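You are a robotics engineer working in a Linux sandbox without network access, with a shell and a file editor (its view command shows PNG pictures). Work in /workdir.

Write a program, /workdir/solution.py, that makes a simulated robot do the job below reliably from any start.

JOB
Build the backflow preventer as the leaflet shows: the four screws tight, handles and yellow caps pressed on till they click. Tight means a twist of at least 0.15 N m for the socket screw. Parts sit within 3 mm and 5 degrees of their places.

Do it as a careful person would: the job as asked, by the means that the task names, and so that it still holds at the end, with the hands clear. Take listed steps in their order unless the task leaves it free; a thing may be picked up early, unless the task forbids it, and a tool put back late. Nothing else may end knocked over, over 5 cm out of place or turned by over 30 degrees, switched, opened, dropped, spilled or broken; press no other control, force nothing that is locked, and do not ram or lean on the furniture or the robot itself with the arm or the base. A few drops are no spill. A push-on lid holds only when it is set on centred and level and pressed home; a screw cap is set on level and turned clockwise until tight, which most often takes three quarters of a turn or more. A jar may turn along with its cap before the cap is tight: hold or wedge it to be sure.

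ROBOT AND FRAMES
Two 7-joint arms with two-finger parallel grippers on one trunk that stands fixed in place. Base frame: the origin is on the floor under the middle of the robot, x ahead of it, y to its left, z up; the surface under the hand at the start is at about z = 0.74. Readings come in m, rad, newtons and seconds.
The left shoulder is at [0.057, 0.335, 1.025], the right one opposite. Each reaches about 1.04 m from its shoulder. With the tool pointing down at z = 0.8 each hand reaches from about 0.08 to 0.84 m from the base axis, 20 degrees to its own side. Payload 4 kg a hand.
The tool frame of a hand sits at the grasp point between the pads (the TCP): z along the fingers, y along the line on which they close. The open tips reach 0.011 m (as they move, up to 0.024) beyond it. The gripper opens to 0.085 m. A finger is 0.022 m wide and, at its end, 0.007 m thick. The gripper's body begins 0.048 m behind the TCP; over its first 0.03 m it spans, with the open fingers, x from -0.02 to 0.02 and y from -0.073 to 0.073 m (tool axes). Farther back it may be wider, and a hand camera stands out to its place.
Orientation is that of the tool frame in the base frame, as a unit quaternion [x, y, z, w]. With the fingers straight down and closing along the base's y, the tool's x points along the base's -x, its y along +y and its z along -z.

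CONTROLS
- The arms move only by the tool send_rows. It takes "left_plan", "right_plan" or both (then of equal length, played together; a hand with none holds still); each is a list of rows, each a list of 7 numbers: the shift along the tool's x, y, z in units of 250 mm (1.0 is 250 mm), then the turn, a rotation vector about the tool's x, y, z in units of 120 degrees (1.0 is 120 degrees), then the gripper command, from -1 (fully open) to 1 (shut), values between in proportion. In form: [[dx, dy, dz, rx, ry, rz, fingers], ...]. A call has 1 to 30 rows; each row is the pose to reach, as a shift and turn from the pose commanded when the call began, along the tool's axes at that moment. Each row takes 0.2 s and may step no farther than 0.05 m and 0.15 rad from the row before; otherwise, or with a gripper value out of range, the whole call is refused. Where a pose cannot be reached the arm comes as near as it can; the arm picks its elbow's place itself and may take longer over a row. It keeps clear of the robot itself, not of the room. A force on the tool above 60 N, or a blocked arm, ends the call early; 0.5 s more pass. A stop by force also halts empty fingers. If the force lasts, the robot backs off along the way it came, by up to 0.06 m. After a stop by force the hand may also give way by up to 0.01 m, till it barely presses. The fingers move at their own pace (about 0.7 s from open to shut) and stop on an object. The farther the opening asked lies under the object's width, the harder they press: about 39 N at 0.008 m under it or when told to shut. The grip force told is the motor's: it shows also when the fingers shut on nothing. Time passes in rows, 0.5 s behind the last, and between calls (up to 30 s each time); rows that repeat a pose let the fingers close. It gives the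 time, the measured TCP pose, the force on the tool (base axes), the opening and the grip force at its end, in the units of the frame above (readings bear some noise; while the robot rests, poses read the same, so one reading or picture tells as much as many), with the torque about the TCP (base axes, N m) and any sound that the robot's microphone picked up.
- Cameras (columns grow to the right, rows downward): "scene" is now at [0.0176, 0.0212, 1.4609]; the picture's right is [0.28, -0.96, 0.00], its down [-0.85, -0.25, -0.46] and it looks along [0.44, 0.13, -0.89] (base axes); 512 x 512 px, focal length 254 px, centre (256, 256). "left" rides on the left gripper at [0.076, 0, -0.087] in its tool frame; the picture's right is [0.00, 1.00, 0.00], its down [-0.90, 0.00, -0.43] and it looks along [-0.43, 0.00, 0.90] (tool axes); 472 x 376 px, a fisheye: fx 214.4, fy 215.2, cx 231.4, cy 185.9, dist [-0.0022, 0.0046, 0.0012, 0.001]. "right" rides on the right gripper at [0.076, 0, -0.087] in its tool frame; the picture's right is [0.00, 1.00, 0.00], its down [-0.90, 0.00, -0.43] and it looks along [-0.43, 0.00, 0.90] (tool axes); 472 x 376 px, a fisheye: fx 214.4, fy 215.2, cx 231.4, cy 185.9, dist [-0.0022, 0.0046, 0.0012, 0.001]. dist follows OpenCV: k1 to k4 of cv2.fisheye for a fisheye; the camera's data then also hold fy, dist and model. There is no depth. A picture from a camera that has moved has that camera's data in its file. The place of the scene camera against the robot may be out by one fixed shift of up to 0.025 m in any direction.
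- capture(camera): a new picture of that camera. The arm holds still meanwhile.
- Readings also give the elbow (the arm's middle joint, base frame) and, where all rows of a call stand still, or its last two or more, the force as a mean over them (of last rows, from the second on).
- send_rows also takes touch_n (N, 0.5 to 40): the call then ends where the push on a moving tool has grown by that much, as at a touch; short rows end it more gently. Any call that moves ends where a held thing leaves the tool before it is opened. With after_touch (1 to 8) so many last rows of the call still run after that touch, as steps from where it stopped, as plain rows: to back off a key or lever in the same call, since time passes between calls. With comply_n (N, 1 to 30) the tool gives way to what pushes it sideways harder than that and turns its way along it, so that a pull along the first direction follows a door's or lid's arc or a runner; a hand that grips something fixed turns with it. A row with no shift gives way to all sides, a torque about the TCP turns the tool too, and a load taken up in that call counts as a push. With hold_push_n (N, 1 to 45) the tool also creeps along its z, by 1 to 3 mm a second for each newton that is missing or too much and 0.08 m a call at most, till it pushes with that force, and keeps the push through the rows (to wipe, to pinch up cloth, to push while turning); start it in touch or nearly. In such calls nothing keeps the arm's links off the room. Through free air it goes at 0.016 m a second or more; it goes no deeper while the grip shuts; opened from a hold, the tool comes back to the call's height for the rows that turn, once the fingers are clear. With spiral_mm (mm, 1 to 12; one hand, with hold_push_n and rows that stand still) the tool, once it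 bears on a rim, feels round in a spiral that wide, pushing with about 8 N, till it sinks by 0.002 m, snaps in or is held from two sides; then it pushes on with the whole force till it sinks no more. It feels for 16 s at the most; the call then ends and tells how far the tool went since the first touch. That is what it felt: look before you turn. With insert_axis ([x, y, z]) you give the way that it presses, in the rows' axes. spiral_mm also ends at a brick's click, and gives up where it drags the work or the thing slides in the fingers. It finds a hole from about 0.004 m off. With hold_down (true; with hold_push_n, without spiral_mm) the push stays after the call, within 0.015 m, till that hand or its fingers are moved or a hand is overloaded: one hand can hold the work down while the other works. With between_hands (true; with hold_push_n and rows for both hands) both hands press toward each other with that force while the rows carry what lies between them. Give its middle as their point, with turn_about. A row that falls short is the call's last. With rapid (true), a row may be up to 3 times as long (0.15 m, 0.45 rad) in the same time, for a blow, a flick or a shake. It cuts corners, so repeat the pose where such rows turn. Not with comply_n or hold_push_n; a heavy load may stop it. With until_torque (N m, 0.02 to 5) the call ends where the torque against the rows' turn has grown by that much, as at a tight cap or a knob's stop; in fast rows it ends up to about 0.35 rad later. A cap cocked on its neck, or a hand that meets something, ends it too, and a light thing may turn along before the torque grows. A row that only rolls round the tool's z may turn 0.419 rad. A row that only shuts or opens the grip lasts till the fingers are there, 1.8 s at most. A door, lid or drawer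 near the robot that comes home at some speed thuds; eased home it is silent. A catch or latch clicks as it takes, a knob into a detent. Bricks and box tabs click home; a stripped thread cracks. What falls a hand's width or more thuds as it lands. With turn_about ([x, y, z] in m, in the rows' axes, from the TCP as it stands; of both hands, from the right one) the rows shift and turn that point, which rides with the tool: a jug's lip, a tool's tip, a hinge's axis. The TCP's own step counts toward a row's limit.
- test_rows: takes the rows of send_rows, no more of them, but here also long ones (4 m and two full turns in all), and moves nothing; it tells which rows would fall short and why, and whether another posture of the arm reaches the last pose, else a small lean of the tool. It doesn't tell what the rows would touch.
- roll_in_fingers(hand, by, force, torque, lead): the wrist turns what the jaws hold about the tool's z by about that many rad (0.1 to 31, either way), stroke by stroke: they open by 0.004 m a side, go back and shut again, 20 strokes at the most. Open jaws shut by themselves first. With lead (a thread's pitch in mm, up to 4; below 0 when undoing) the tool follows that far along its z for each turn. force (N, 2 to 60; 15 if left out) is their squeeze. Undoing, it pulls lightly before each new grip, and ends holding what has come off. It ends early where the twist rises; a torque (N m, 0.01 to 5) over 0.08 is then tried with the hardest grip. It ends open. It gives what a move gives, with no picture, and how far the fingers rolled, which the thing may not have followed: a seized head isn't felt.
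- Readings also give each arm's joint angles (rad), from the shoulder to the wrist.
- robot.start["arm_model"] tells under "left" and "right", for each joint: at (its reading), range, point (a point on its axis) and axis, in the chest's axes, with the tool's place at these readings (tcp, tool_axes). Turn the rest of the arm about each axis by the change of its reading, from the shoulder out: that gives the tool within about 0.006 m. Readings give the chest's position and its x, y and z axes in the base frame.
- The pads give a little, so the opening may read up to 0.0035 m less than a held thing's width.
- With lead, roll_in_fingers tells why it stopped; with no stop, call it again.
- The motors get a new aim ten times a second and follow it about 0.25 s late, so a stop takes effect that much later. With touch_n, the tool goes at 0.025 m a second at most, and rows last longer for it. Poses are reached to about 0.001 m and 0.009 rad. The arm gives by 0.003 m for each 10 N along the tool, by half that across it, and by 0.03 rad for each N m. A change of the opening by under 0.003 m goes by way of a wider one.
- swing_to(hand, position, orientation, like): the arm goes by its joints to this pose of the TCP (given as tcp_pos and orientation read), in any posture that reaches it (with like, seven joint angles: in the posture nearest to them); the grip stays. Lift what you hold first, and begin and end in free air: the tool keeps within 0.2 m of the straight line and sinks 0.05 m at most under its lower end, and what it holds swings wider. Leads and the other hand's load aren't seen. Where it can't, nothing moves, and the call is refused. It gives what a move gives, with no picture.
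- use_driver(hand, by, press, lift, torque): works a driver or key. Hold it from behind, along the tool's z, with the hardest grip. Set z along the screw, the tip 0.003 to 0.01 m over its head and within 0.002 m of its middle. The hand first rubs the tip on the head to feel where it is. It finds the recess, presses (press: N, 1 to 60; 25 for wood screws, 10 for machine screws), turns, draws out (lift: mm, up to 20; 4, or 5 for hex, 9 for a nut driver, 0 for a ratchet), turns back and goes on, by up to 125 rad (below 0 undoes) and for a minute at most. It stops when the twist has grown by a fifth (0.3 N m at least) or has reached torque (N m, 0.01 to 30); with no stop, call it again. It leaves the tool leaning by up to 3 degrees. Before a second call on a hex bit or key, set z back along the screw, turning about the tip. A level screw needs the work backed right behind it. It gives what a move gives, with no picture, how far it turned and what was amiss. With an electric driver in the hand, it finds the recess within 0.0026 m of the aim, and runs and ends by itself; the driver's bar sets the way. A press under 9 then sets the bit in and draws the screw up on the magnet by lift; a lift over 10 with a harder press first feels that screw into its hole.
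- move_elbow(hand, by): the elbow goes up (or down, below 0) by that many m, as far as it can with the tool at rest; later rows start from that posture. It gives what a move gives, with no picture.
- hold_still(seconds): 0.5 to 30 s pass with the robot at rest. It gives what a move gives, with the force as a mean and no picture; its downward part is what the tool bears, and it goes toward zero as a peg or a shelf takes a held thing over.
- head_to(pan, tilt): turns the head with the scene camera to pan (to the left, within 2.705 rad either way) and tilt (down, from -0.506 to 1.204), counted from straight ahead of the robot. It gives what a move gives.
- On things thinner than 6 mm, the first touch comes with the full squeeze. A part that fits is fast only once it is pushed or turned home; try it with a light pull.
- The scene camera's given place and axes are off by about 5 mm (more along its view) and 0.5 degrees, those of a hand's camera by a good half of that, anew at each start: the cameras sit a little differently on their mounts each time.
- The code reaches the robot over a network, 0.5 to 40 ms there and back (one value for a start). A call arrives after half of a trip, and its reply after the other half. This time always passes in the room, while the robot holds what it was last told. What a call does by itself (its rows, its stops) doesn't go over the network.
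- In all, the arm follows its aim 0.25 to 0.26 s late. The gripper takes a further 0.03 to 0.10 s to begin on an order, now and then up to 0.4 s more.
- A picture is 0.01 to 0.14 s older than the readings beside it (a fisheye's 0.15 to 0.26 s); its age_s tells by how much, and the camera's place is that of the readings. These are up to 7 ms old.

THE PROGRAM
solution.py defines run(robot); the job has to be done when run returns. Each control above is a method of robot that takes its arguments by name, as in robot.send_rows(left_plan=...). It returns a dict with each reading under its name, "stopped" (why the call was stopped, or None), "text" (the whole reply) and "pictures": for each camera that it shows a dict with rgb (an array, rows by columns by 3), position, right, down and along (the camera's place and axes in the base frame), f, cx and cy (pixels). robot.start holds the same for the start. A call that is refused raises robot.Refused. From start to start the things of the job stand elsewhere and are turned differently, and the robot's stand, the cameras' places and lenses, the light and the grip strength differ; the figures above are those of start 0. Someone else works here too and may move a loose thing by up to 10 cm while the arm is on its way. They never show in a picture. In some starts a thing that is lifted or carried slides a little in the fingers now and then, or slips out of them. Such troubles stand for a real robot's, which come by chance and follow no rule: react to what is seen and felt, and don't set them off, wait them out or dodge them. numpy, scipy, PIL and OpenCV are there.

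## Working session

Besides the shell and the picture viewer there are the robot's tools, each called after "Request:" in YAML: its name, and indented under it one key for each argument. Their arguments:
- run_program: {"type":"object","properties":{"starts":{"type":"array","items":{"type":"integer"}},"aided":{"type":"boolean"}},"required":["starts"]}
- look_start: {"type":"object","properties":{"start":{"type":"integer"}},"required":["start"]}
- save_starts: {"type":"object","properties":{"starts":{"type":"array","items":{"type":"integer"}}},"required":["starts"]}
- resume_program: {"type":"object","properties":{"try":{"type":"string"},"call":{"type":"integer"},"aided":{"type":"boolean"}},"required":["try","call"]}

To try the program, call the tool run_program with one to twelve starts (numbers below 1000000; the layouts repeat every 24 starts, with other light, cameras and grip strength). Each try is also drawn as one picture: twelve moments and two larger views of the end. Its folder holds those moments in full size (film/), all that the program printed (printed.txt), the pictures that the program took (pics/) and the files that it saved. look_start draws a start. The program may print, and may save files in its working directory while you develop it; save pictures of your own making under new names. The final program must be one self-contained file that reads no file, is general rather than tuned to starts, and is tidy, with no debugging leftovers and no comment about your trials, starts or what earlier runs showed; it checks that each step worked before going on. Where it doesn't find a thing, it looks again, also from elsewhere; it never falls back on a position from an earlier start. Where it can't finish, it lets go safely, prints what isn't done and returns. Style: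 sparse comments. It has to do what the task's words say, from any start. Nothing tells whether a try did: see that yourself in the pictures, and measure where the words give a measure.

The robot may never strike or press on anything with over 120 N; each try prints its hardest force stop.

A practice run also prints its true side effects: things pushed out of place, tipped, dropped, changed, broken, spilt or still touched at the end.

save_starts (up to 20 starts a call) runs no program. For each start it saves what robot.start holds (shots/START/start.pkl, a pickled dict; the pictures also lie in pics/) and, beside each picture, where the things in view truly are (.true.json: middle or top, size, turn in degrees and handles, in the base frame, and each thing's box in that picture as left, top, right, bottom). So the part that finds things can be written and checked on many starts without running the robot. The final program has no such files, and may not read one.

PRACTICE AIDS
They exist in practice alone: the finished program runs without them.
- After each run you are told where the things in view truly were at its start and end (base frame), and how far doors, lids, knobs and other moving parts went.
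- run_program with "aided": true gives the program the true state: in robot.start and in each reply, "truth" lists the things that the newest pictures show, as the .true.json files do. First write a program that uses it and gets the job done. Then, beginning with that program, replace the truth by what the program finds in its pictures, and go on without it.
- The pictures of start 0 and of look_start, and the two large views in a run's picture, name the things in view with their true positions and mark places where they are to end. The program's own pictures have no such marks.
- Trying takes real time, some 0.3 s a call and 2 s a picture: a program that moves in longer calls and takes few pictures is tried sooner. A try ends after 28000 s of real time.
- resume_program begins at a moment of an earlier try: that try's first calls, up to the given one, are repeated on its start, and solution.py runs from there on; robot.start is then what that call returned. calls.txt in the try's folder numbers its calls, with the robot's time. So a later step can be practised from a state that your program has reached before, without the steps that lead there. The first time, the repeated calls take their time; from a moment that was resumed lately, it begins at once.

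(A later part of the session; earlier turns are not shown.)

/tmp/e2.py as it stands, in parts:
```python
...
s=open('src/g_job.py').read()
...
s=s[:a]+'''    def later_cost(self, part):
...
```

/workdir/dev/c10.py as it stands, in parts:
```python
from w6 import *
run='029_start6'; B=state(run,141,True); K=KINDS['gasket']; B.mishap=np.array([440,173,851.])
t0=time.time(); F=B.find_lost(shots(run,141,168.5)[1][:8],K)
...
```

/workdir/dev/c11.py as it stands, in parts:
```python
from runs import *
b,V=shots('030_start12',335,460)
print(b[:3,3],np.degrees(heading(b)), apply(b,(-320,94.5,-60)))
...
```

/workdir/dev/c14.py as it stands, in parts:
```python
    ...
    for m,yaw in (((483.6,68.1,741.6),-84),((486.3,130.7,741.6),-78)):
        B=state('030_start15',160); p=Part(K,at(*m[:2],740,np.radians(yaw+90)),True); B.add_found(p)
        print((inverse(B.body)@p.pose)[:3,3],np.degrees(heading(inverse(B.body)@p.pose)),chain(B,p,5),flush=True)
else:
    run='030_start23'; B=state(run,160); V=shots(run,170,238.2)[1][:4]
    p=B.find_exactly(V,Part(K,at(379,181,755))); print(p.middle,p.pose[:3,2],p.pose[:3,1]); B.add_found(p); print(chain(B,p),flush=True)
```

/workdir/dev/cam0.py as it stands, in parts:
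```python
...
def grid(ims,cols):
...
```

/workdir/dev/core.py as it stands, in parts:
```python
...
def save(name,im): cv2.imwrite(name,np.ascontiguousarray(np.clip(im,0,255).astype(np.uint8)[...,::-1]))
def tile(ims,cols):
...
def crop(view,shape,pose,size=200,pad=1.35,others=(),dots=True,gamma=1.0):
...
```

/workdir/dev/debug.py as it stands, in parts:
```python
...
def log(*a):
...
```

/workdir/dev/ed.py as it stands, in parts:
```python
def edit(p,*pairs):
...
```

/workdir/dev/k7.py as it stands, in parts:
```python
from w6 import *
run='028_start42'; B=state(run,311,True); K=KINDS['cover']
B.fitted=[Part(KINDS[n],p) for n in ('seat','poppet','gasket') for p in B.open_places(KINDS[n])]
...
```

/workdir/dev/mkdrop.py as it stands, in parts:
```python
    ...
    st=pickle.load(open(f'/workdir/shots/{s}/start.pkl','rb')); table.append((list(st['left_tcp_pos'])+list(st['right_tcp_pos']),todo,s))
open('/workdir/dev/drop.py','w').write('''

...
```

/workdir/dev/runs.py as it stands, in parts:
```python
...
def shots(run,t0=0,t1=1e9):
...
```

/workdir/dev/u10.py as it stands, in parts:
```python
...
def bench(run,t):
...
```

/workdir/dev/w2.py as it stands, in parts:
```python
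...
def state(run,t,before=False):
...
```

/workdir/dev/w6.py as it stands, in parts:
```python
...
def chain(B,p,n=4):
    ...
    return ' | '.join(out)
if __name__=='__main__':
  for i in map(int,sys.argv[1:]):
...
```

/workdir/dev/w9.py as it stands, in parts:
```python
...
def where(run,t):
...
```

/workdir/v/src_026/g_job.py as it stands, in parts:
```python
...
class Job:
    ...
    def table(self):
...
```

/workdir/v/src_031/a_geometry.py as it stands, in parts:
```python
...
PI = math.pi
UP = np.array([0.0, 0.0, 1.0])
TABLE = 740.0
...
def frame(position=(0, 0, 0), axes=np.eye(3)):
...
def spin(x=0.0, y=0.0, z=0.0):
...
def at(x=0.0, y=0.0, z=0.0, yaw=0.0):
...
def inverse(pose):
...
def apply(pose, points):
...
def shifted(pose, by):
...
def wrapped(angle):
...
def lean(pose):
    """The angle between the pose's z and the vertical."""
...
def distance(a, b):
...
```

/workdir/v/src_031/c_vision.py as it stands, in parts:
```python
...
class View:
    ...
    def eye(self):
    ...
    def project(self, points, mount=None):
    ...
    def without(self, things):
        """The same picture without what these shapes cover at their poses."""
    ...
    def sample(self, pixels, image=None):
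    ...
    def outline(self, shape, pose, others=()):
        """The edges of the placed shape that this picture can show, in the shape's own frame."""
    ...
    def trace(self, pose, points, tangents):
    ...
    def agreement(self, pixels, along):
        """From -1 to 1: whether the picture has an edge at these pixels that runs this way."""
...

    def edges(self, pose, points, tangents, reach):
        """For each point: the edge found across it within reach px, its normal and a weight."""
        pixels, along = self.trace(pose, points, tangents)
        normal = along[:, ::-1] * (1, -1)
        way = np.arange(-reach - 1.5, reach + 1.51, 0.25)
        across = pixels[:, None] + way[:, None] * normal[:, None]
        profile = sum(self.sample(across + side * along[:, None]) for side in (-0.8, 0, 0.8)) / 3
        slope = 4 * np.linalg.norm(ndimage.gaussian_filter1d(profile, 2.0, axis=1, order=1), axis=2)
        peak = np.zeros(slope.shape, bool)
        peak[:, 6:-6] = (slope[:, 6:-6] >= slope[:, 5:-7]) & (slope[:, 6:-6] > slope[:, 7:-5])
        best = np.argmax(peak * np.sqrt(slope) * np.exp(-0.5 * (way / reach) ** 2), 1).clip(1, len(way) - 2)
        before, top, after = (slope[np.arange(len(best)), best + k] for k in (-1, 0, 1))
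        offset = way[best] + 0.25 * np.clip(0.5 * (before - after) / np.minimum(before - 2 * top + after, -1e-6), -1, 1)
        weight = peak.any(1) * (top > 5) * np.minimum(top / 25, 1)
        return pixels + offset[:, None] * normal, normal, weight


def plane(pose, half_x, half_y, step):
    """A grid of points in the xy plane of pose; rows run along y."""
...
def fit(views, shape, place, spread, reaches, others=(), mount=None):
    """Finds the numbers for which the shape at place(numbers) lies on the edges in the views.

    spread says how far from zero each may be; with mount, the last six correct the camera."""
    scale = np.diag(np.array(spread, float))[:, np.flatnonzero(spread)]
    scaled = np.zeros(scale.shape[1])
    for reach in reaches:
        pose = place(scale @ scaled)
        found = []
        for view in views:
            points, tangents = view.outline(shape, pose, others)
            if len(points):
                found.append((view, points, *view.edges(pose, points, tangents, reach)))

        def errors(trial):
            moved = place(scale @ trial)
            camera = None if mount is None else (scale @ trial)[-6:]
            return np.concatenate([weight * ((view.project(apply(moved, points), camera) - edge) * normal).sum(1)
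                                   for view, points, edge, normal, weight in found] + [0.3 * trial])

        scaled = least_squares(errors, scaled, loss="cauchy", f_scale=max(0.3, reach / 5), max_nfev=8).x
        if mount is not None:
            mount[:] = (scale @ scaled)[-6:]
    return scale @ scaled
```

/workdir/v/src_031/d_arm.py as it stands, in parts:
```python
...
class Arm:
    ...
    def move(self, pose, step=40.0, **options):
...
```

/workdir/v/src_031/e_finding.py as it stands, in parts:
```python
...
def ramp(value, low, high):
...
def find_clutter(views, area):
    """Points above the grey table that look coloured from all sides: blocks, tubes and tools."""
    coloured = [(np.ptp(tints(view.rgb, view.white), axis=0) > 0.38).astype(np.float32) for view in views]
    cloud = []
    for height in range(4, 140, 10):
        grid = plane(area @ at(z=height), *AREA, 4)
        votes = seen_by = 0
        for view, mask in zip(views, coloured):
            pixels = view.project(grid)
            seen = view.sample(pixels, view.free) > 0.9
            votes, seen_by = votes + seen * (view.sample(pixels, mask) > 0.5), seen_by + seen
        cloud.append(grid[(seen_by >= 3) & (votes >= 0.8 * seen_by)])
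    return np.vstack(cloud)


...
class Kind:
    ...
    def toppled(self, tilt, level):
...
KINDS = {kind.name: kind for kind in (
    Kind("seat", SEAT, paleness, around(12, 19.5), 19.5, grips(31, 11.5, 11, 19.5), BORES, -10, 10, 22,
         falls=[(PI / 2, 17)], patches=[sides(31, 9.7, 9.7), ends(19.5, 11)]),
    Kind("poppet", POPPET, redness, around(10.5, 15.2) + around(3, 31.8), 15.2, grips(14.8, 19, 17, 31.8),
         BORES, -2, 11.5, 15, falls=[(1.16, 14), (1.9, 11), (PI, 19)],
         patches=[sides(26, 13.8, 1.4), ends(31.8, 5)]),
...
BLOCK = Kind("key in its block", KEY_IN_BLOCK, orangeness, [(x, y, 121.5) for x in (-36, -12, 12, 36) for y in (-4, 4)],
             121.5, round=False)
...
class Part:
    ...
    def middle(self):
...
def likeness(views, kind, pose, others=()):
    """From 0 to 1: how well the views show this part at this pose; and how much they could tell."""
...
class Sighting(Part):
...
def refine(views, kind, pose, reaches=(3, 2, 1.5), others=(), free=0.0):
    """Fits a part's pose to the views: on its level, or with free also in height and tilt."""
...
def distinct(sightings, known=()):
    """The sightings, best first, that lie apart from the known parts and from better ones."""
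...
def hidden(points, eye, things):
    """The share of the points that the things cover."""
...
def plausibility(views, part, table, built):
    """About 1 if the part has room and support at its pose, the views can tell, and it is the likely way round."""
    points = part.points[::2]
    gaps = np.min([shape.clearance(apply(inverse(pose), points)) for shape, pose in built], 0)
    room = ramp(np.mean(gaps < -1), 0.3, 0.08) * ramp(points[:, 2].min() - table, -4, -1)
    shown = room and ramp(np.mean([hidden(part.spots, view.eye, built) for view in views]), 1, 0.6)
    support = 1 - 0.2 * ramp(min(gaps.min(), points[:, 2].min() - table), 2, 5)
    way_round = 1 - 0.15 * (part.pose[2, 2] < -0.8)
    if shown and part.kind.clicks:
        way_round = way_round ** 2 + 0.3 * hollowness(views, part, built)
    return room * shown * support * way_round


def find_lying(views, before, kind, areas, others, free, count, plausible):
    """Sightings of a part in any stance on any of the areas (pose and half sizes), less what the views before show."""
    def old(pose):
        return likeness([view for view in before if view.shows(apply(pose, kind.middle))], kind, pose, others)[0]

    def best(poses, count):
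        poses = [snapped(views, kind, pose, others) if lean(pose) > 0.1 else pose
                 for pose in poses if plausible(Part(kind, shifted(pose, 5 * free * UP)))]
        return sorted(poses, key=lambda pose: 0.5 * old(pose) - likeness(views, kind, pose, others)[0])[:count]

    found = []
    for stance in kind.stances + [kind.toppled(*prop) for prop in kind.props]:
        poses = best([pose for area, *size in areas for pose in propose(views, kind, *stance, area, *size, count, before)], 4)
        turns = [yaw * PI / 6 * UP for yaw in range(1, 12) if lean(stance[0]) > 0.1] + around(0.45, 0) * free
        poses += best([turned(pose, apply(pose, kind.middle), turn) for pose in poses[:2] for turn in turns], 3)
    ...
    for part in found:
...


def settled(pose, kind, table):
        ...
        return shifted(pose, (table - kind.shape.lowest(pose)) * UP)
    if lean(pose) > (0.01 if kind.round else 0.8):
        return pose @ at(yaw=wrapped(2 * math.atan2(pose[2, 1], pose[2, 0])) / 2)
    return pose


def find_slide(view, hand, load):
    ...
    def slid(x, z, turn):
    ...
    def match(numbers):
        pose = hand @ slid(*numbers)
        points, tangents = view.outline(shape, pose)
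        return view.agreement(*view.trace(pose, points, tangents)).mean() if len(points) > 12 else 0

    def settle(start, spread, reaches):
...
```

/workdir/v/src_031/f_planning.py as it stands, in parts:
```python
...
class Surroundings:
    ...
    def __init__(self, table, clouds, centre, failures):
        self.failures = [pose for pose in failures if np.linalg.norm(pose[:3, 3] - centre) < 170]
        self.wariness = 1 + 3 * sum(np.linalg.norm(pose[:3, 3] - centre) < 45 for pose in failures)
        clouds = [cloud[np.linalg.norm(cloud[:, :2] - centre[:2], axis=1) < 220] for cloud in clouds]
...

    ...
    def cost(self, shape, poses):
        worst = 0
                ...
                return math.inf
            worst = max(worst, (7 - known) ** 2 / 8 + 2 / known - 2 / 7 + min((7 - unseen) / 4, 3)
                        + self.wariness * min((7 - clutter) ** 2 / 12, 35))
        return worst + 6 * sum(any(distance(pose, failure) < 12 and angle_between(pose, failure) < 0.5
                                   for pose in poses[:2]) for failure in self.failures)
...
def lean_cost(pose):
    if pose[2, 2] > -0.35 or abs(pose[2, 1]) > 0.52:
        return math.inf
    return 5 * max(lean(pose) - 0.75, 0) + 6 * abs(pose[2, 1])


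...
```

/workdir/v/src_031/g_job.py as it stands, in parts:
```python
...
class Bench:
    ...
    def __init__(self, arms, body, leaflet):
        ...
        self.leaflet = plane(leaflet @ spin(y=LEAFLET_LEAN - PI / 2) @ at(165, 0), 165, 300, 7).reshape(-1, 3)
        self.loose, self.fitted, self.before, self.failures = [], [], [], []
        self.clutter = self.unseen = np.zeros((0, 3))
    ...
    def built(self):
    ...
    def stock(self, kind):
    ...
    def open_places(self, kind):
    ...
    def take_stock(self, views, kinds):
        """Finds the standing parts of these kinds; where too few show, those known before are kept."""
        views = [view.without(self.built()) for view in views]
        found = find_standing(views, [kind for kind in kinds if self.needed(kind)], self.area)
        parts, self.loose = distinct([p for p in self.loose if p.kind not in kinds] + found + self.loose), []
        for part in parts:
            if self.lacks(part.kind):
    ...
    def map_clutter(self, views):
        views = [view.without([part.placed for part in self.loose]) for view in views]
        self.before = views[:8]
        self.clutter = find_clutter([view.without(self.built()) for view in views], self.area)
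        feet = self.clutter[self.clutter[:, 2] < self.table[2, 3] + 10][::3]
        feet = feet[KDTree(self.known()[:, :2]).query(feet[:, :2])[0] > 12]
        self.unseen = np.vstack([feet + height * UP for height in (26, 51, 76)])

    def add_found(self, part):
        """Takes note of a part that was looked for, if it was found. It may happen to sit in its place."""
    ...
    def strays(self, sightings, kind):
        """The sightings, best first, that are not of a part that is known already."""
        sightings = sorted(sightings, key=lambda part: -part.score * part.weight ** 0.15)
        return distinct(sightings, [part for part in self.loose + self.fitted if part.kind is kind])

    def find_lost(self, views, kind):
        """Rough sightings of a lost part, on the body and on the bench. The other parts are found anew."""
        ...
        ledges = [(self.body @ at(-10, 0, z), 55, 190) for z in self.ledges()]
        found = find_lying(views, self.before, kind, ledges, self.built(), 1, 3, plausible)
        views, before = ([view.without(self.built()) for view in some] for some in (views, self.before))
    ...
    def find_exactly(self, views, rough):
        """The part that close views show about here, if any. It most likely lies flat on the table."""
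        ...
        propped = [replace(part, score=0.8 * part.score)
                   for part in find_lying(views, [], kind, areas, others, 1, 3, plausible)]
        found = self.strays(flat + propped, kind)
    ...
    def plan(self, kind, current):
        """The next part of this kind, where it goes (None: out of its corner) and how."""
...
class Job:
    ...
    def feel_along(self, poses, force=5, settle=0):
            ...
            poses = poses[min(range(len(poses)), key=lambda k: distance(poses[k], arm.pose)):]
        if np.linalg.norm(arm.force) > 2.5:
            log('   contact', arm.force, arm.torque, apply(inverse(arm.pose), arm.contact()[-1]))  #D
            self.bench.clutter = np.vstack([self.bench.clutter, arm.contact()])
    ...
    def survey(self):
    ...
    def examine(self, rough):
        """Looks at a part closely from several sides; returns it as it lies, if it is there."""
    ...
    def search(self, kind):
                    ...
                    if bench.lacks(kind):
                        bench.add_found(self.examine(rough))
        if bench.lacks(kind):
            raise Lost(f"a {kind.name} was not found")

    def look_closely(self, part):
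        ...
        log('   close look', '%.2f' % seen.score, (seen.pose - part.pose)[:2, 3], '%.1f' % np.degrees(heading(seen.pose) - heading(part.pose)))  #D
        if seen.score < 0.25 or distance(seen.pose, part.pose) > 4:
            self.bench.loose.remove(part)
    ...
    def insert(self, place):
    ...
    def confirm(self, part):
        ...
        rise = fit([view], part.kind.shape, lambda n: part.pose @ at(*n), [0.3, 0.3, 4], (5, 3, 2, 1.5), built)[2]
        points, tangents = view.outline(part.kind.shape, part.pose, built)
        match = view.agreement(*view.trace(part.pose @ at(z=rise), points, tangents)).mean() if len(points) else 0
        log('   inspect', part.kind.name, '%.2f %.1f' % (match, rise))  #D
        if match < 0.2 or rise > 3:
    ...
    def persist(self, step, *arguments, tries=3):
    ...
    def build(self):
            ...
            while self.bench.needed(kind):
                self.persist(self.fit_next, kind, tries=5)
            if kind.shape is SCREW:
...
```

View /workdir/v/a.png

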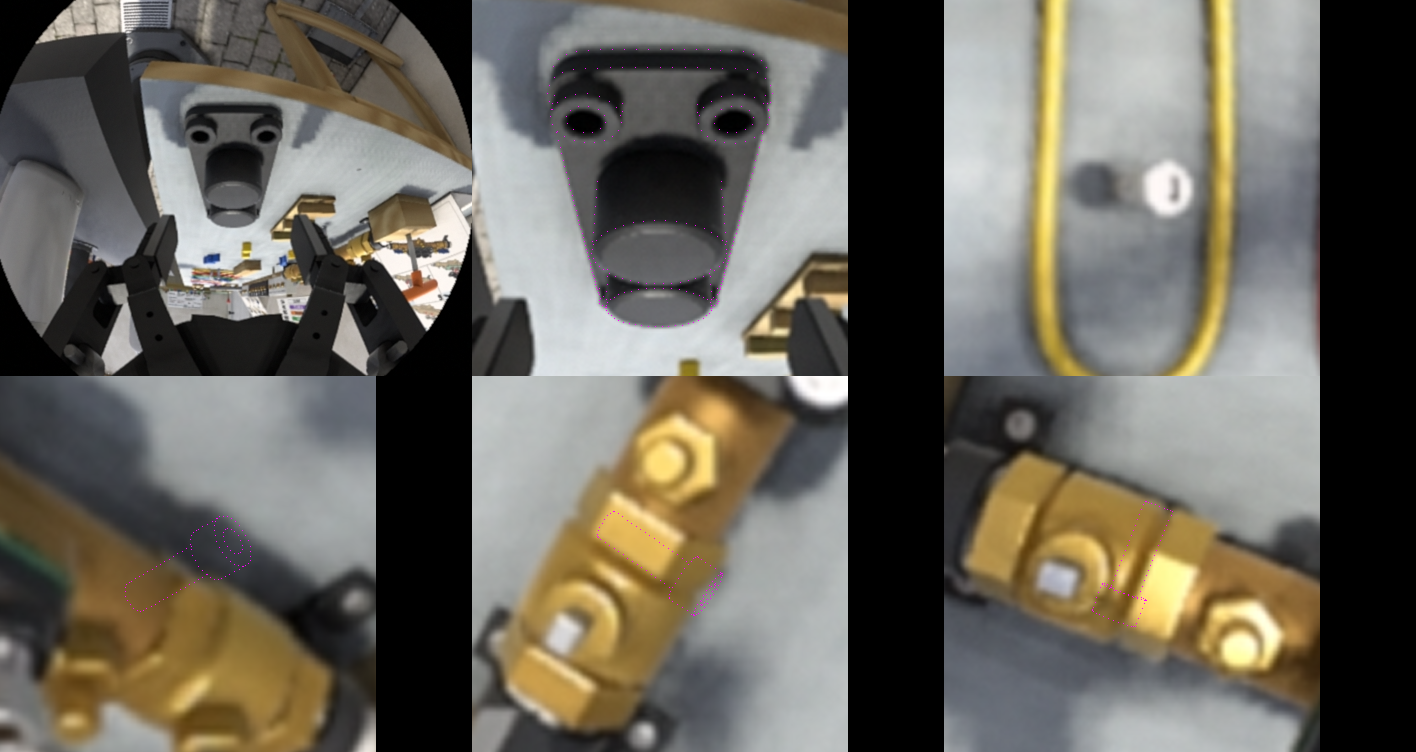

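```bash
cd /workdir; export OMP_NUM_THREADS=1 OPENBLAS_NUM_THREADS=1; cat > dev/s3.py <<'E'
from w6 import *
def find_leaning(views, kind, centre, reach, things):
    worths = []
    for view in views:
        tinted = kind.tinted(view.rgb, view.white)
        worth = view.free * tinted - 0.7 * view.without(things).free * (1 - tinted)
        worths.append(ndimage.gaussian_filter(worth, 1).astype(np.float32))
    plate = plane(np.eye(4), 24, 66, 12).reshape(-1, 3)
    random = np.random.default_rng(0)
    middles = (*centre[:2], TABLE) + random.uniform((-reach, -reach, 0), (reach, reach, 100), (20000, 3))
    votes = sum(view.sample(view.project(middles), worth) for view, worth in zip(views, worths))
    middles = middles[np.argsort(-votes)[:100]].repeat(30, 0)
    turns = Rotation.from_quat(random.normal(size=(3000, 4)))
    for spread in 12 * 0.8 ** np.arange(14):
        middles = middles + random.normal(0, spread, middles.shape)
        turns = turns * Rotation.from_rotvec(random.normal(0, spread / 50, middles.shape))
        axes, merit = turns.as_matrix(), 0
        points = middles[:, None] + plate @ axes.transpose(0, 2, 1)
        for view, worth in zip(views, worths):
            way = view.eye - middles
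            size = np.abs((way * axes[:, :, 2]).sum(1)) / np.linalg.norm(way, axis=1) ** 3
            merit = merit + size * view.sample(view.project(points), worth).sum(1)
        best = np.argsort(np.where(points[..., 2].min(1) < TABLE - 3-spread, 0, -merit))[:100].repeat(12)
        middles, turns = middles[best], turns[best]
    pose = frame(middles[0], turns[0].as_matrix())
    return [pose @ spin(y=flip) @ at(z=-kind.shape.prisms[0, 6] / 2) for flip in (0, PI)]
CASES=[('031_start52','gasket',272,289,320,348.7,(525,136,0)),('031_start52','gasket',430,454.4,480,516.4,(525,136,0)),('030_start23','gasket',146,175,190,238.2,(418,218,0)),('029_start6','gasket',141,168.5,170,239.65,(440,173,0)),
('030_start15','gasket',152,176,190,234.9,(526,14,0)),('028_start42','cover',311,337,340,406.05,(466,202,0)),('030_start12','cover',0,0,205,239.3,(435,123,0)),('030_start12','cover',0,0,310,349.9,(400,195,0))]
if __name__=='__main__':
  ims=[]
  for i in map(int,sys.argv[1:]):
    run,k,a,b,c,d,m=CASES[i]; B=state(run,max(a,c if not a else 0)); K=KINDS[k]
    if run=='031_start52': B.fitted=[Part(KINDS[n],p) for n in ('seat','poppet') for p in B.open_places(KINDS[n])]
    B.loose=[p for p in B.loose if p.kind is not K]
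    for V,reach in ((shots(run,a,b)[1][:8] if a else [],150),(shots(run,c,d)[1][-5:-1],50)):
        if not V: continue
        t0=time.time(); things=B.built()+[p.placed for p in B.loose]
        P=find_leaning(V,K,m,reach,things); t1=time.time()-t0
        S=sorted((refine(V,K,p,(4,3,2,1.5),things,1) for p in P),key=lambda s:-s.score); s=S[0]; m=s.middle
        print(i,run,k,len(V),'%.1fs'%t1,apply(P[0],K.middle).round(1),P[0][:3,2],'->',['%.2f'%x.score for x in S],s.middle.round(1),s.pose[:3,2],s.pose[:3,0],'%.2f'%plausibility(V,s,740,B.built()),flush=True)
    ims+=[crop(v,K.shape,s.pose,230) for v in V[:3]]
  save('v/%s.png'%('a' if int(sys.argv[1])<4 else 'b'),tile(ims,6))
E
(timeout 550 python3 dev/s3.py 4 5 6 7 > /tmp/o2 2>&1 &) ; timeout 550 python3 dev/s3.py 0 1 2 3; sleep 25; cat /tmp/o2; python3 -c "
import cv2,numpy as np
a,b=cv2.imread('v/a.png'),cv2.imread('v/b.png'); cv2.imwrite('v/a.png',np.vstack([a,b]))"
```

```text
0 031_start52 gasket 8 2.0s [511.4 154.8 789. ] [-0.73  0.15  0.66] -> ['0.76', '0.75'] [510.8 154.8 788.4] [-0.8   0.09  0.6 ] [0.53 0.58 0.62] 0.75
0 031_start52 gasket 4 1.0s [527.7 139.8 793.4] [-0.33  0.1   0.94] -> ['0.08', '0.06'] [527.1 139.4 793. ] [-0.31  0.1   0.94] [-0.93 -0.22 -0.29] 0.06
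1 031_start52 gasket 8 2.3s [511.8 153.9 789.3] [ 0.72 -0.12 -0.68] -> ['0.76', '0.66'] [510.7 154.9 788.8] [-0.8   0.09  0.6 ] [-0.53 -0.58 -0.62] 0.90
1 031_start52 gasket 4 0.9s [514.4 146.3 796.6] [ 0.77 -0.11 -0.63] -> ['0.46', '0.39'] [513.1 144.8 795.4] [ 0.77 -0.12 -0.63] [-0.57 -0.57 -0.59] 1.00
2 030_start23 gasket 8 2.5s [378.3 177.7 758.4] [0.4  0.38 0.83] -> ['0.70', '0.68'] [377.8 179.1 759.8] [0.43 0.47 0.77] [ 0.52  0.56 -0.64] 1.00
2 030_start23 gasket 4 1.1s [377.8 177.8 759.9] [0.41 0.43 0.8 ] -> ['0.71', '0.57'] [378.  178.8 759.5] [0.45 0.48 0.75] [-0.51 -0.55  0.66] 1.00
3 029_start6 gasket 8 1.9s [478.4 229.5 776.2] [-0.77  0.05  0.63] -> ['0.28', '0.27'] [478.4 230.5 774.5] [-0.82  0.07  0.57] [-0.56  0.12 -0.82] 0.94
3 029_start6 gasket 4 1.1s [445.8 321.1 826.3] [0.79 0.58 0.18] -> ['0.00', '0.00'] [445.5 321.  826.3] [0.79 0.58 0.2 ] [-0.31  0.65 -0.69] 0.80
4 030_start15 gasket 8 1.7s [484.4  68.4 740.9] [-0.03 -0.02  1.  ] -> ['0.67', '0.65'] [484.   68.9 741. ] [ 0.01  0.   -1.  ] [-0.99 -0.1  -0.01] 0.79
4 030_start15 gasket 4 0.9s [483.5  67.5 740. ] [-0.03 -0.02  1.  ] -> ['0.70', '0.67'] [483.7  67.9 741.2] [-0.  0. -1.] [-0.99 -0.1   0.  ] 0.85
5 028_start42 cover 8 1.7s [357.1 201.2 750.6] [-0.29  0.02 -0.96] -> ['0.71', '0.31'] [357.4 199.2 755.9] [-0.01 -0.01 -1.  ] [-0.99 -0.12  0.01] 0.85
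5 028_start42 cover 2 0.5s [421.6 102.5 863.7] [ 1.   -0.06 -0.03] -> ['0.01', '0.00'] [421.4 101.8 864.2] [ 0.99 -0.15  0.08] [0.07 0.77 0.64] 0.80
6 030_start12 cover 4 0.9s [433.3 127.9 748.6] [ 0.01 -0.15 -0.99] -> ['0.57', '0.25'] [435.6 123.8 762.6] [ 0.17 -0.17 -0.97] [ 0.36  0.93 -0.1 ] 0.66
7 030_start12 cover 4 1.2s [403.4 197.1 771.1] [ 0.16 -0.08  0.98] -> ['0.27', '0.17'] [400.7 198.8 748.5] [-0.15  0.11 -0.98] [-0.84 -0.54  0.07] 0.00
```

View /workdir/v/a.png

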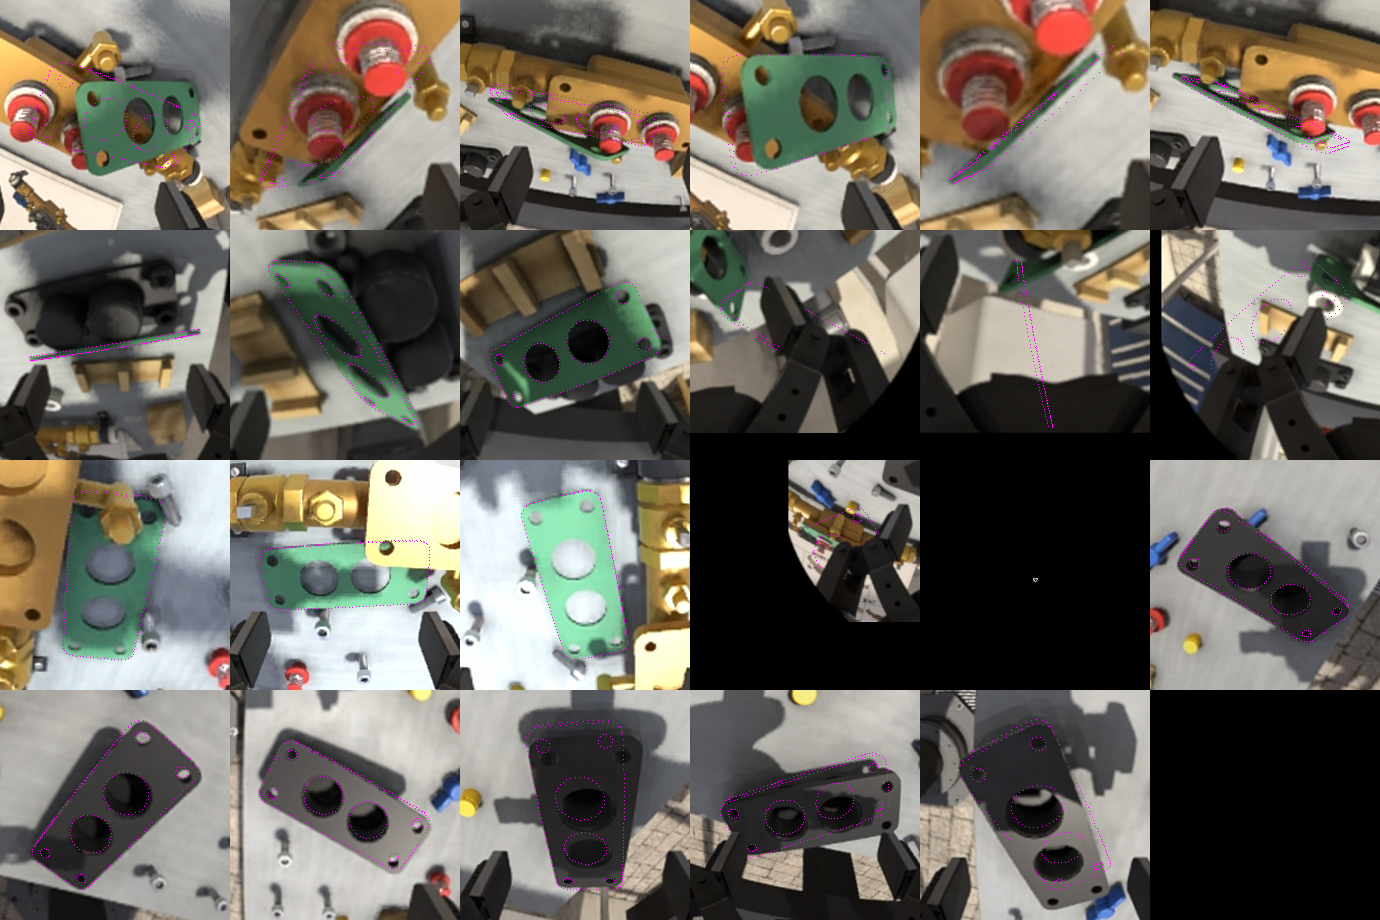

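```bash
cd /workdir; export OMP_NUM_THREADS=1 OPENBLAS_NUM_THREADS=1; cat > /tmp/e2.py <<'E'
import sys; sys.path.insert(0,'/workdir/dev')
from ed import edit
edit('src/c_vision.py',
('''    def edges(self, pose, points, tangents, reach):''','''    def match(self, shape, pose, others=()):
        """From -1 to 1: how well the edges alone show the shape at this pose."""
        points, tangents = self.outline(shape, pose, others)
        return self.agreement(*self.trace(pose, points, tangents)).mean() if len(points) > 12 else 0

    def edges(self, pose, points, tangents, reach):'''))
edit('src/e_finding.py',
('''    """Points above the grey table that look coloured from all sides: blocks, tubes and tools."""''',
 '''    """Points that look coloured from all sides and rest on the grey table: blocks, tubes and tools."""'''),
('''    cloud = []
    for height in range(4, 140, 10):''','''    cloud, borne = [], True
    for height in range(4, 140, 10):'''),
('''        cloud.append(grid[(seen_by >= 3) & (votes >= 0.8 * seen_by)])
''','''        solid = borne & (votes >= 0.8 * seen_by)
        cloud.append(grid[solid & (seen_by >= 3)])
        borne = ndimage.binary_dilation(solid)
'''),
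('''    shown = room and ramp(np.mean([hidden(part.spots, view.eye, built) for view in views]), 1, 0.6)
''','''    shown = room and (ramp(np.mean([hidden(part.spots, view.eye, built) for view in views]), 1, 0.6)
                      * ramp(hidden(points[::2], part.middle + 500 * UP, built), 0.95, 0.6))
'''),
('''def find_lying(views, before, kind, areas, others, free, count, plausible):''',
'''def leaning_poses(views, kind, centre, things):
    """The poses, either way up, in which a flat part near centre covers the most of its colour in the views."""
    worths = []
    for view in views:
        tinted = kind.tinted(view.rgb, view.white)
        worth = view.free * tinted - 0.7 * view.without(things).free * (1 - tinted)
        worths.append(ndimage.gaussian_filter(worth, 1).astype(np.float32))
    random, plate = np.random.default_rng(0), plane(np.eye(4), 24, 66, 12).reshape(-1, 3)
    middles = (*centre[:2], TABLE) + random.uniform((-150, -150, 0), (150, 150, 100), (20000, 3))
    votes = sum(view.sample(view.project(middles), worth) for view, worth in zip(views, worths))
    middles, turns = middles[np.argsort(-votes)[:100]].repeat(30, 0), Rotation.from_quat(random.normal(size=(3000, 4)))
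    for spread in 12 * 0.8 ** np.arange(14):
        middles = middles + random.normal(0, spread, middles.shape)
        turns = turns * Rotation.from_rotvec(random.normal(0, spread / 50, middles.shape))
        axes, merit = turns.as_matrix(), 0
        points = middles[:, None] + plate @ axes.transpose(0, 2, 1)
        for view, worth in zip(views, worths):
            way = view.eye - middles
            size = np.abs((way * axes[:, :, 2]).sum(1)) / np.linalg.norm(way, axis=1) ** 3
            merit = merit + size * view.sample(view.project(points), worth).sum(1)
        best = np.argsort(-merit * (points[..., 2].min(1) > TABLE - 3 - spread))[:100].repeat(12)
        middles, turns = middles[best], turns[best]
    return [frame(middles[0], turns[0].as_matrix()) @ spin(y=flip) @ at(z=-depth)
            for flip in (0, PI) for depth in (kind.level / 2, kind.middle[2])]


def find_lying(views, before, kind, areas, others, free, count, plausible, guesses=()):'''),
('''    found = []
    for stance in kind.stances + [kind.toppled(*prop) for prop in kind.props]:''',
'''    found = [refine(views, kind, pose, (6, 4, 3, 2, 1.5), others, free) for pose in guesses]
    for stance in kind.stances + [kind.toppled(*prop) for prop in kind.props]:'''),
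('''    if lean(pose) > (0.01 if kind.round else 0.8):
        return pose @ at(yaw=wrapped(2 * math.atan2(pose[2, 1], pose[2, 0])) / 2)
    return pose
''','''    turn = wrapped(2 * math.atan2(pose[2, 1], pose[2, 0])) / 2
    return pose @ at(yaw=turn * (lean(pose) > 0.01 if kind.round else lean(pose) > 0.8 and abs(turn) < 0.3))
'''),
('''        pose = hand @ slid(*numbers)
        points, tangents = view.outline(shape, pose)
        return view.agreement(*view.trace(pose, points, tangents)).mean() if len(points) > 12 else 0
''','''        return view.match(shape, hand @ slid(*numbers))
'''))
edit('src/f_planning.py',
("sum(np.linalg.norm(pose[:3, 3] - centre) < 45 for pose in failures)","sum(math.dist(pose[:2, 3], centre[:2]) < 50 for pose in failures)"),
('''            worst = max(worst, (7 - known) ** 2 / 8 + 2 / known - 2 / 7 + min((7 - unseen) / 4, 3)
                        + self.wariness * min((7 - clutter) ** 2 / 12, 35))
''','''            worst = max(worst, (7 - known) ** 2 / 8 + 2 / known - 2 / 7
                        + self.wariness * (min((7 - clutter) ** 2 / 12, 35) + min((7 - unseen) / 3, 4)))
'''),
('''    if pose[2, 2] > -0.35 or abs(pose[2, 1]) > 0.52:
        return math.inf
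    return 5 * max(lean(pose) - 0.75, 0) + 6 * abs(pose[2, 1])
''','''    if pose[2, 2] > -0.35 or abs(pose[2, 1]) > 0.75:
        return math.inf
    return 5 * max(lean(pose) - 0.75, 0) + 6 * abs(pose[2, 1]) + 60 * max(abs(pose[2, 1]) - 0.5, 0)
'''))
edit('src/g_job.py',
("self.loose, self.fitted, self.before, self.failures = [], [], [], []","self.loose, self.fitted, self.before, self.failures, self.tried = [], [], [], [], []"),
('''        """Finds the standing parts of these kinds; where too few show, those known before are kept."""''',
 '''        """Finds the standing parts of these kinds. Those known before are kept if they show, or if too few do."""'''),
('''        parts, self.loose = distinct([p for p in self.loose if p.kind not in kinds] + found + self.loose), []
''','''        kept = [part for part in self.loose if part.kind not in kinds or likeness(views, part.kind, part.pose)[0] > 0.2]
        parts, self.loose = distinct(kept + found + self.loose), []
'''),
("for height in (26, 51, 76)","for height in (22, 43, 64, 85)"),
('''        """The sightings, best first, that are not of a part that is known already."""
        sightings = sorted(sightings, key=lambda part: -part.score * part.weight ** 0.15)
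        return distinct(sightings, [part for part in self.loose + self.fitted if part.kind is kind])
''','''        """The sightings that are not of a known part, best first. Those that were followed up before count less."""
        def merit(part):
            tries = sum(other.kind is kind and math.dist(other.middle, part.middle) < 12 for other in self.tried)
            return part.score * part.weight ** 0.15 * 0.7 ** tries

        return distinct(sorted(sightings, key=merit, reverse=True),
                        [part for part in self.loose + self.fitted if part.kind is kind])
'''),
('''        views = [view.without([part.placed for part in self.loose]) for view in views]
        plausible = partial(plausibility, views, table=self.table[2, 3], built=self.built())
''','''        others = [part.placed for part in self.loose]
        guesses = leaning_poses(views, kind, self.mishap, self.built() + others) if kind.props else []
        views = [view.without(others) for view in views]
        plausible = partial(plausibility, views, table=self.table[2, 3], built=self.built())
'''),
("ledges, self.built(), 1, 3, plausible)","ledges, self.built(), 1, 3, plausible, guesses)"),
("areas, others, 1, 3, plausible)]","areas, others, 1, 3, plausible, [rough.pose])]"),
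('''        if np.linalg.norm(arm.force) > 2.5:
            log(''','''        if np.linalg.norm(arm.force) < 4:
            ahead = (poses[-1] - arm.pose)[:3, 3]
            arm.move(shifted(arm.pose, 1.5 * ahead / np.linalg.norm(ahead)))
        if np.linalg.norm(arm.force) > 2.5:
            log('''),
('''                        bench.add_found(self.examine(rough))
''','''                        bench.add_found(self.examine(rough))
                        bench.tried.append(rough)
'''),
('''        if seen.score < 0.25 or distance(seen.pose, part.pose) > 4:''',
 '''        if max(seen.score, 0.6 * view.match(*seen.placed, built)) < 0.25 or distance(seen.pose, part.pose) > 4:'''),
('''        points, tangents = view.outline(part.kind.shape, part.pose, built)
        match = view.agreement(*view.trace(part.pose @ at(z=rise), points, tangents)).mean() if len(points) else 0
''','''        match = view.match(part.kind.shape, part.pose @ at(z=rise), built)
'''),
("self.persist(self.fit_next, kind, tries=5)","self.persist(self.fit_next, kind, tries=8)"))
E
python3 /tmp/e2.py; cat > dev/s4.py <<'E'
from w6 import *
CASES=[('031_start52','gasket',272,289,320,348.7,(525,136,0)),('030_start23','gasket',146,175,190,238.2,(418,218,0)),('029_start6','gasket',141,168.5,170,239.65,(440,173,0)),
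('028_start42','cover',311,337,340,406.05,(466,202,0)),('031_start48','screw',793,850,860,904.7,(513,82,0))]
for i in map(int,sys.argv[1:]):
    run,k,a,b,c,d,m=CASES[i]; B=state(run,a,True); K=KINDS[k]; B.mishap=np.array(m,float)
    done={'gasket':('seat','poppet'),'cover':('seat','poppet','gasket'),'screw':('seat','poppet','gasket','cover')}[k]
    if run[:3] in('031','028'): B.fitted=[Part(KINDS[n],p) for n in done for p in B.open_places(KINDS[n])]+[Part(K,B.body@at(x,y,-1)) for x,y in ((-18,58),(-18,-58),(18,-58)) if k=='screw']
    B.loose=[p for p in B.loose if p.kind is not K]
    t0=time.time(); F=B.find_lost(shots(run,a,b)[1][:8],K)
    for p in F[:3]: print(i,'%.2f/%.0f'%(p.score,p.weight),p.middle.round(),p.pose[:3,2],'%.0fs'%(time.time()-t0),flush=True)
    V=shots(run,c,d)[1][:4]; p=B.find_exactly(V,F[0] if k!='screw' else Part(K,at(450,207,740))); print(i,'->',p and (p.middle,p.pose[:3,2],p.pose[:3,0]),flush=True)
    if p and k!='screw': B.add_found(p); print(chain(B,p),flush=True)
E
rm -f cache/*.pkl; (timeout 570 python3 dev/s4.py 3 4 > /tmp/o2 2>&1 &) ; timeout 550 python3 dev/s4.py 0 1 2; sleep 5; cat /tmp/o2
```

```text
0 0.56/826 [511. 155. 788.] [-0.8   0.09  0.6 ] 98s
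0 0.16/949 [509. 165. 838.] [0.83 0.28 0.48] 98s
0 -> (array([510.26, 154.17, 788.75]), array([-0.8 ,  0.09,  0.6 ]), array([0.53, 0.58, 0.62]))
stand 19 r w56 48>-9 (12s)
1 0.73/309 [378. 179. 760.] [0.43 0.47 0.77] 62s
1 -> (array([377.96, 178.82, 759.55]), array([0.45, 0.48, 0.75]), array([ 0.51,  0.55, -0.66]))
FAIL
2 0.42/539 [475. 232. 766.] [-0.89  0.09  0.45] 82s
2 0.16/567 [462. 243. 805.] [ 1.   -0.08  0.03] 82s
2 -> (array([473.01, 231.49, 770.73]), array([-0.92,  0.12,  0.36]), array([-0.36,  0.05, -0.93]))
lay 46 l w3 -24>-24 (5s) | lay 19 l w3 31>31 (5s) | lay 19 l w3 31>31 (4s) | lay 19 l w3 31>31 (5s)
3 0.55/458 [357. 199. 756.] [-0.01 -0.01 -1.  ] 136s
3 0.22/155 [603. 408. 772.] [0.   0.84 0.54] 136s
3 -> (array([356.7 , 199.72, 755.5 ]), array([ 0.,  0., -1.]), array([-0.99, -0.11, -0.  ]))
lean 41 l w56 56>-66 (11s)
4 0.24/246 [450. 207. 745.] [0.99 0.   0.12] 58s
4 0.20/101 [ 302. -181.  756.] [0. 0. 1.] 58s
4 0.16/227 [517. 184. 815.] [-0.1  -0.99  0.02] 58s
4 -> None
```

```bash
cd /workdir; export OMP_NUM_THREADS=1 OPENBLAS_NUM_THREADS=1; sed -i 's/abs(pose\[2, 1\]) > 0.75:/abs(pose[2, 1]) > 0.85:/' src/f_planning.py; cat > dev/s5.py <<'E'
from w6 import *
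def pose_of(K,m,z,x):
    z=np.array(z)/np.linalg.norm(z); x=np.array(x)-z*(z@x); x/=np.linalg.norm(x)
    return Part(K,frame(m,np.array([x,np.cross(z,x),z]).T)@frame(-K.middle),True)
if __name__=='__main__':
  K=KINDS['gasket']; B=state('030_start23',146); B.loose=[p for p in B.loose if p.kind is not K]
  p=pose_of(K,(377.96,178.82,759.55),(0.45,0.48,0.75),(0.51,0.55,-0.66)); B.add_found(p); print(chain(B,p,1),flush=True)
  for run in ('031_start58','026_start34'):
    B=survey(run); K=KINDS['screw']; B.fitted=[Part(KINDS[n],p) for n in ('seat','poppet','gasket','cover') for p in B.open_places(KINDS[n])]
    s=[p for p in B.stock(K) if (inverse(B.body)@p.pose)[0,3]>50][0]; B.loose=[p for p in B.loose if p is s or p.kind.clicks or p.kind is BLOCK]
    for n in range(3):
        _,place,o=B.plan(K,None); g=inverse(B.body)@o.grasp
        print(run,'%.1f'%o.cost,o.arm.side,'closing',g[:3,1],'along',g[:3,2],flush=True); B.failures.append(o.grasp@at(z=-50))
E
timeout 550 python3 dev/s5.py; timeout 200 python3 dev/s2.py
```

```text
lay 38 l w3 -49>-21 (5s)
031_start58 2.9 right closing [-0.87 -0.5   0.  ] along [ 0.07 -0.13 -0.99]
031_start58 4.3 right closing [0.87 0.5  0.  ] along [ 0.07 -0.13 -0.99]
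031_start58 6.6 left closing [-0.97 -0.26  0.  ] along [ 0.11 -0.42 -0.9 ]
026_start34 6.4 right closing [-0.97 -0.26  0.  ] along [ 0.04 -0.14 -0.99]
026_start34 7.3 left closing [-0.97 -0.26  0.  ] along [ 0.11 -0.42 -0.9 ]
026_start34 8.4 right closing [0.97 0.26 0.  ] along [ 0.11 -0.42 -0.9 ]
```

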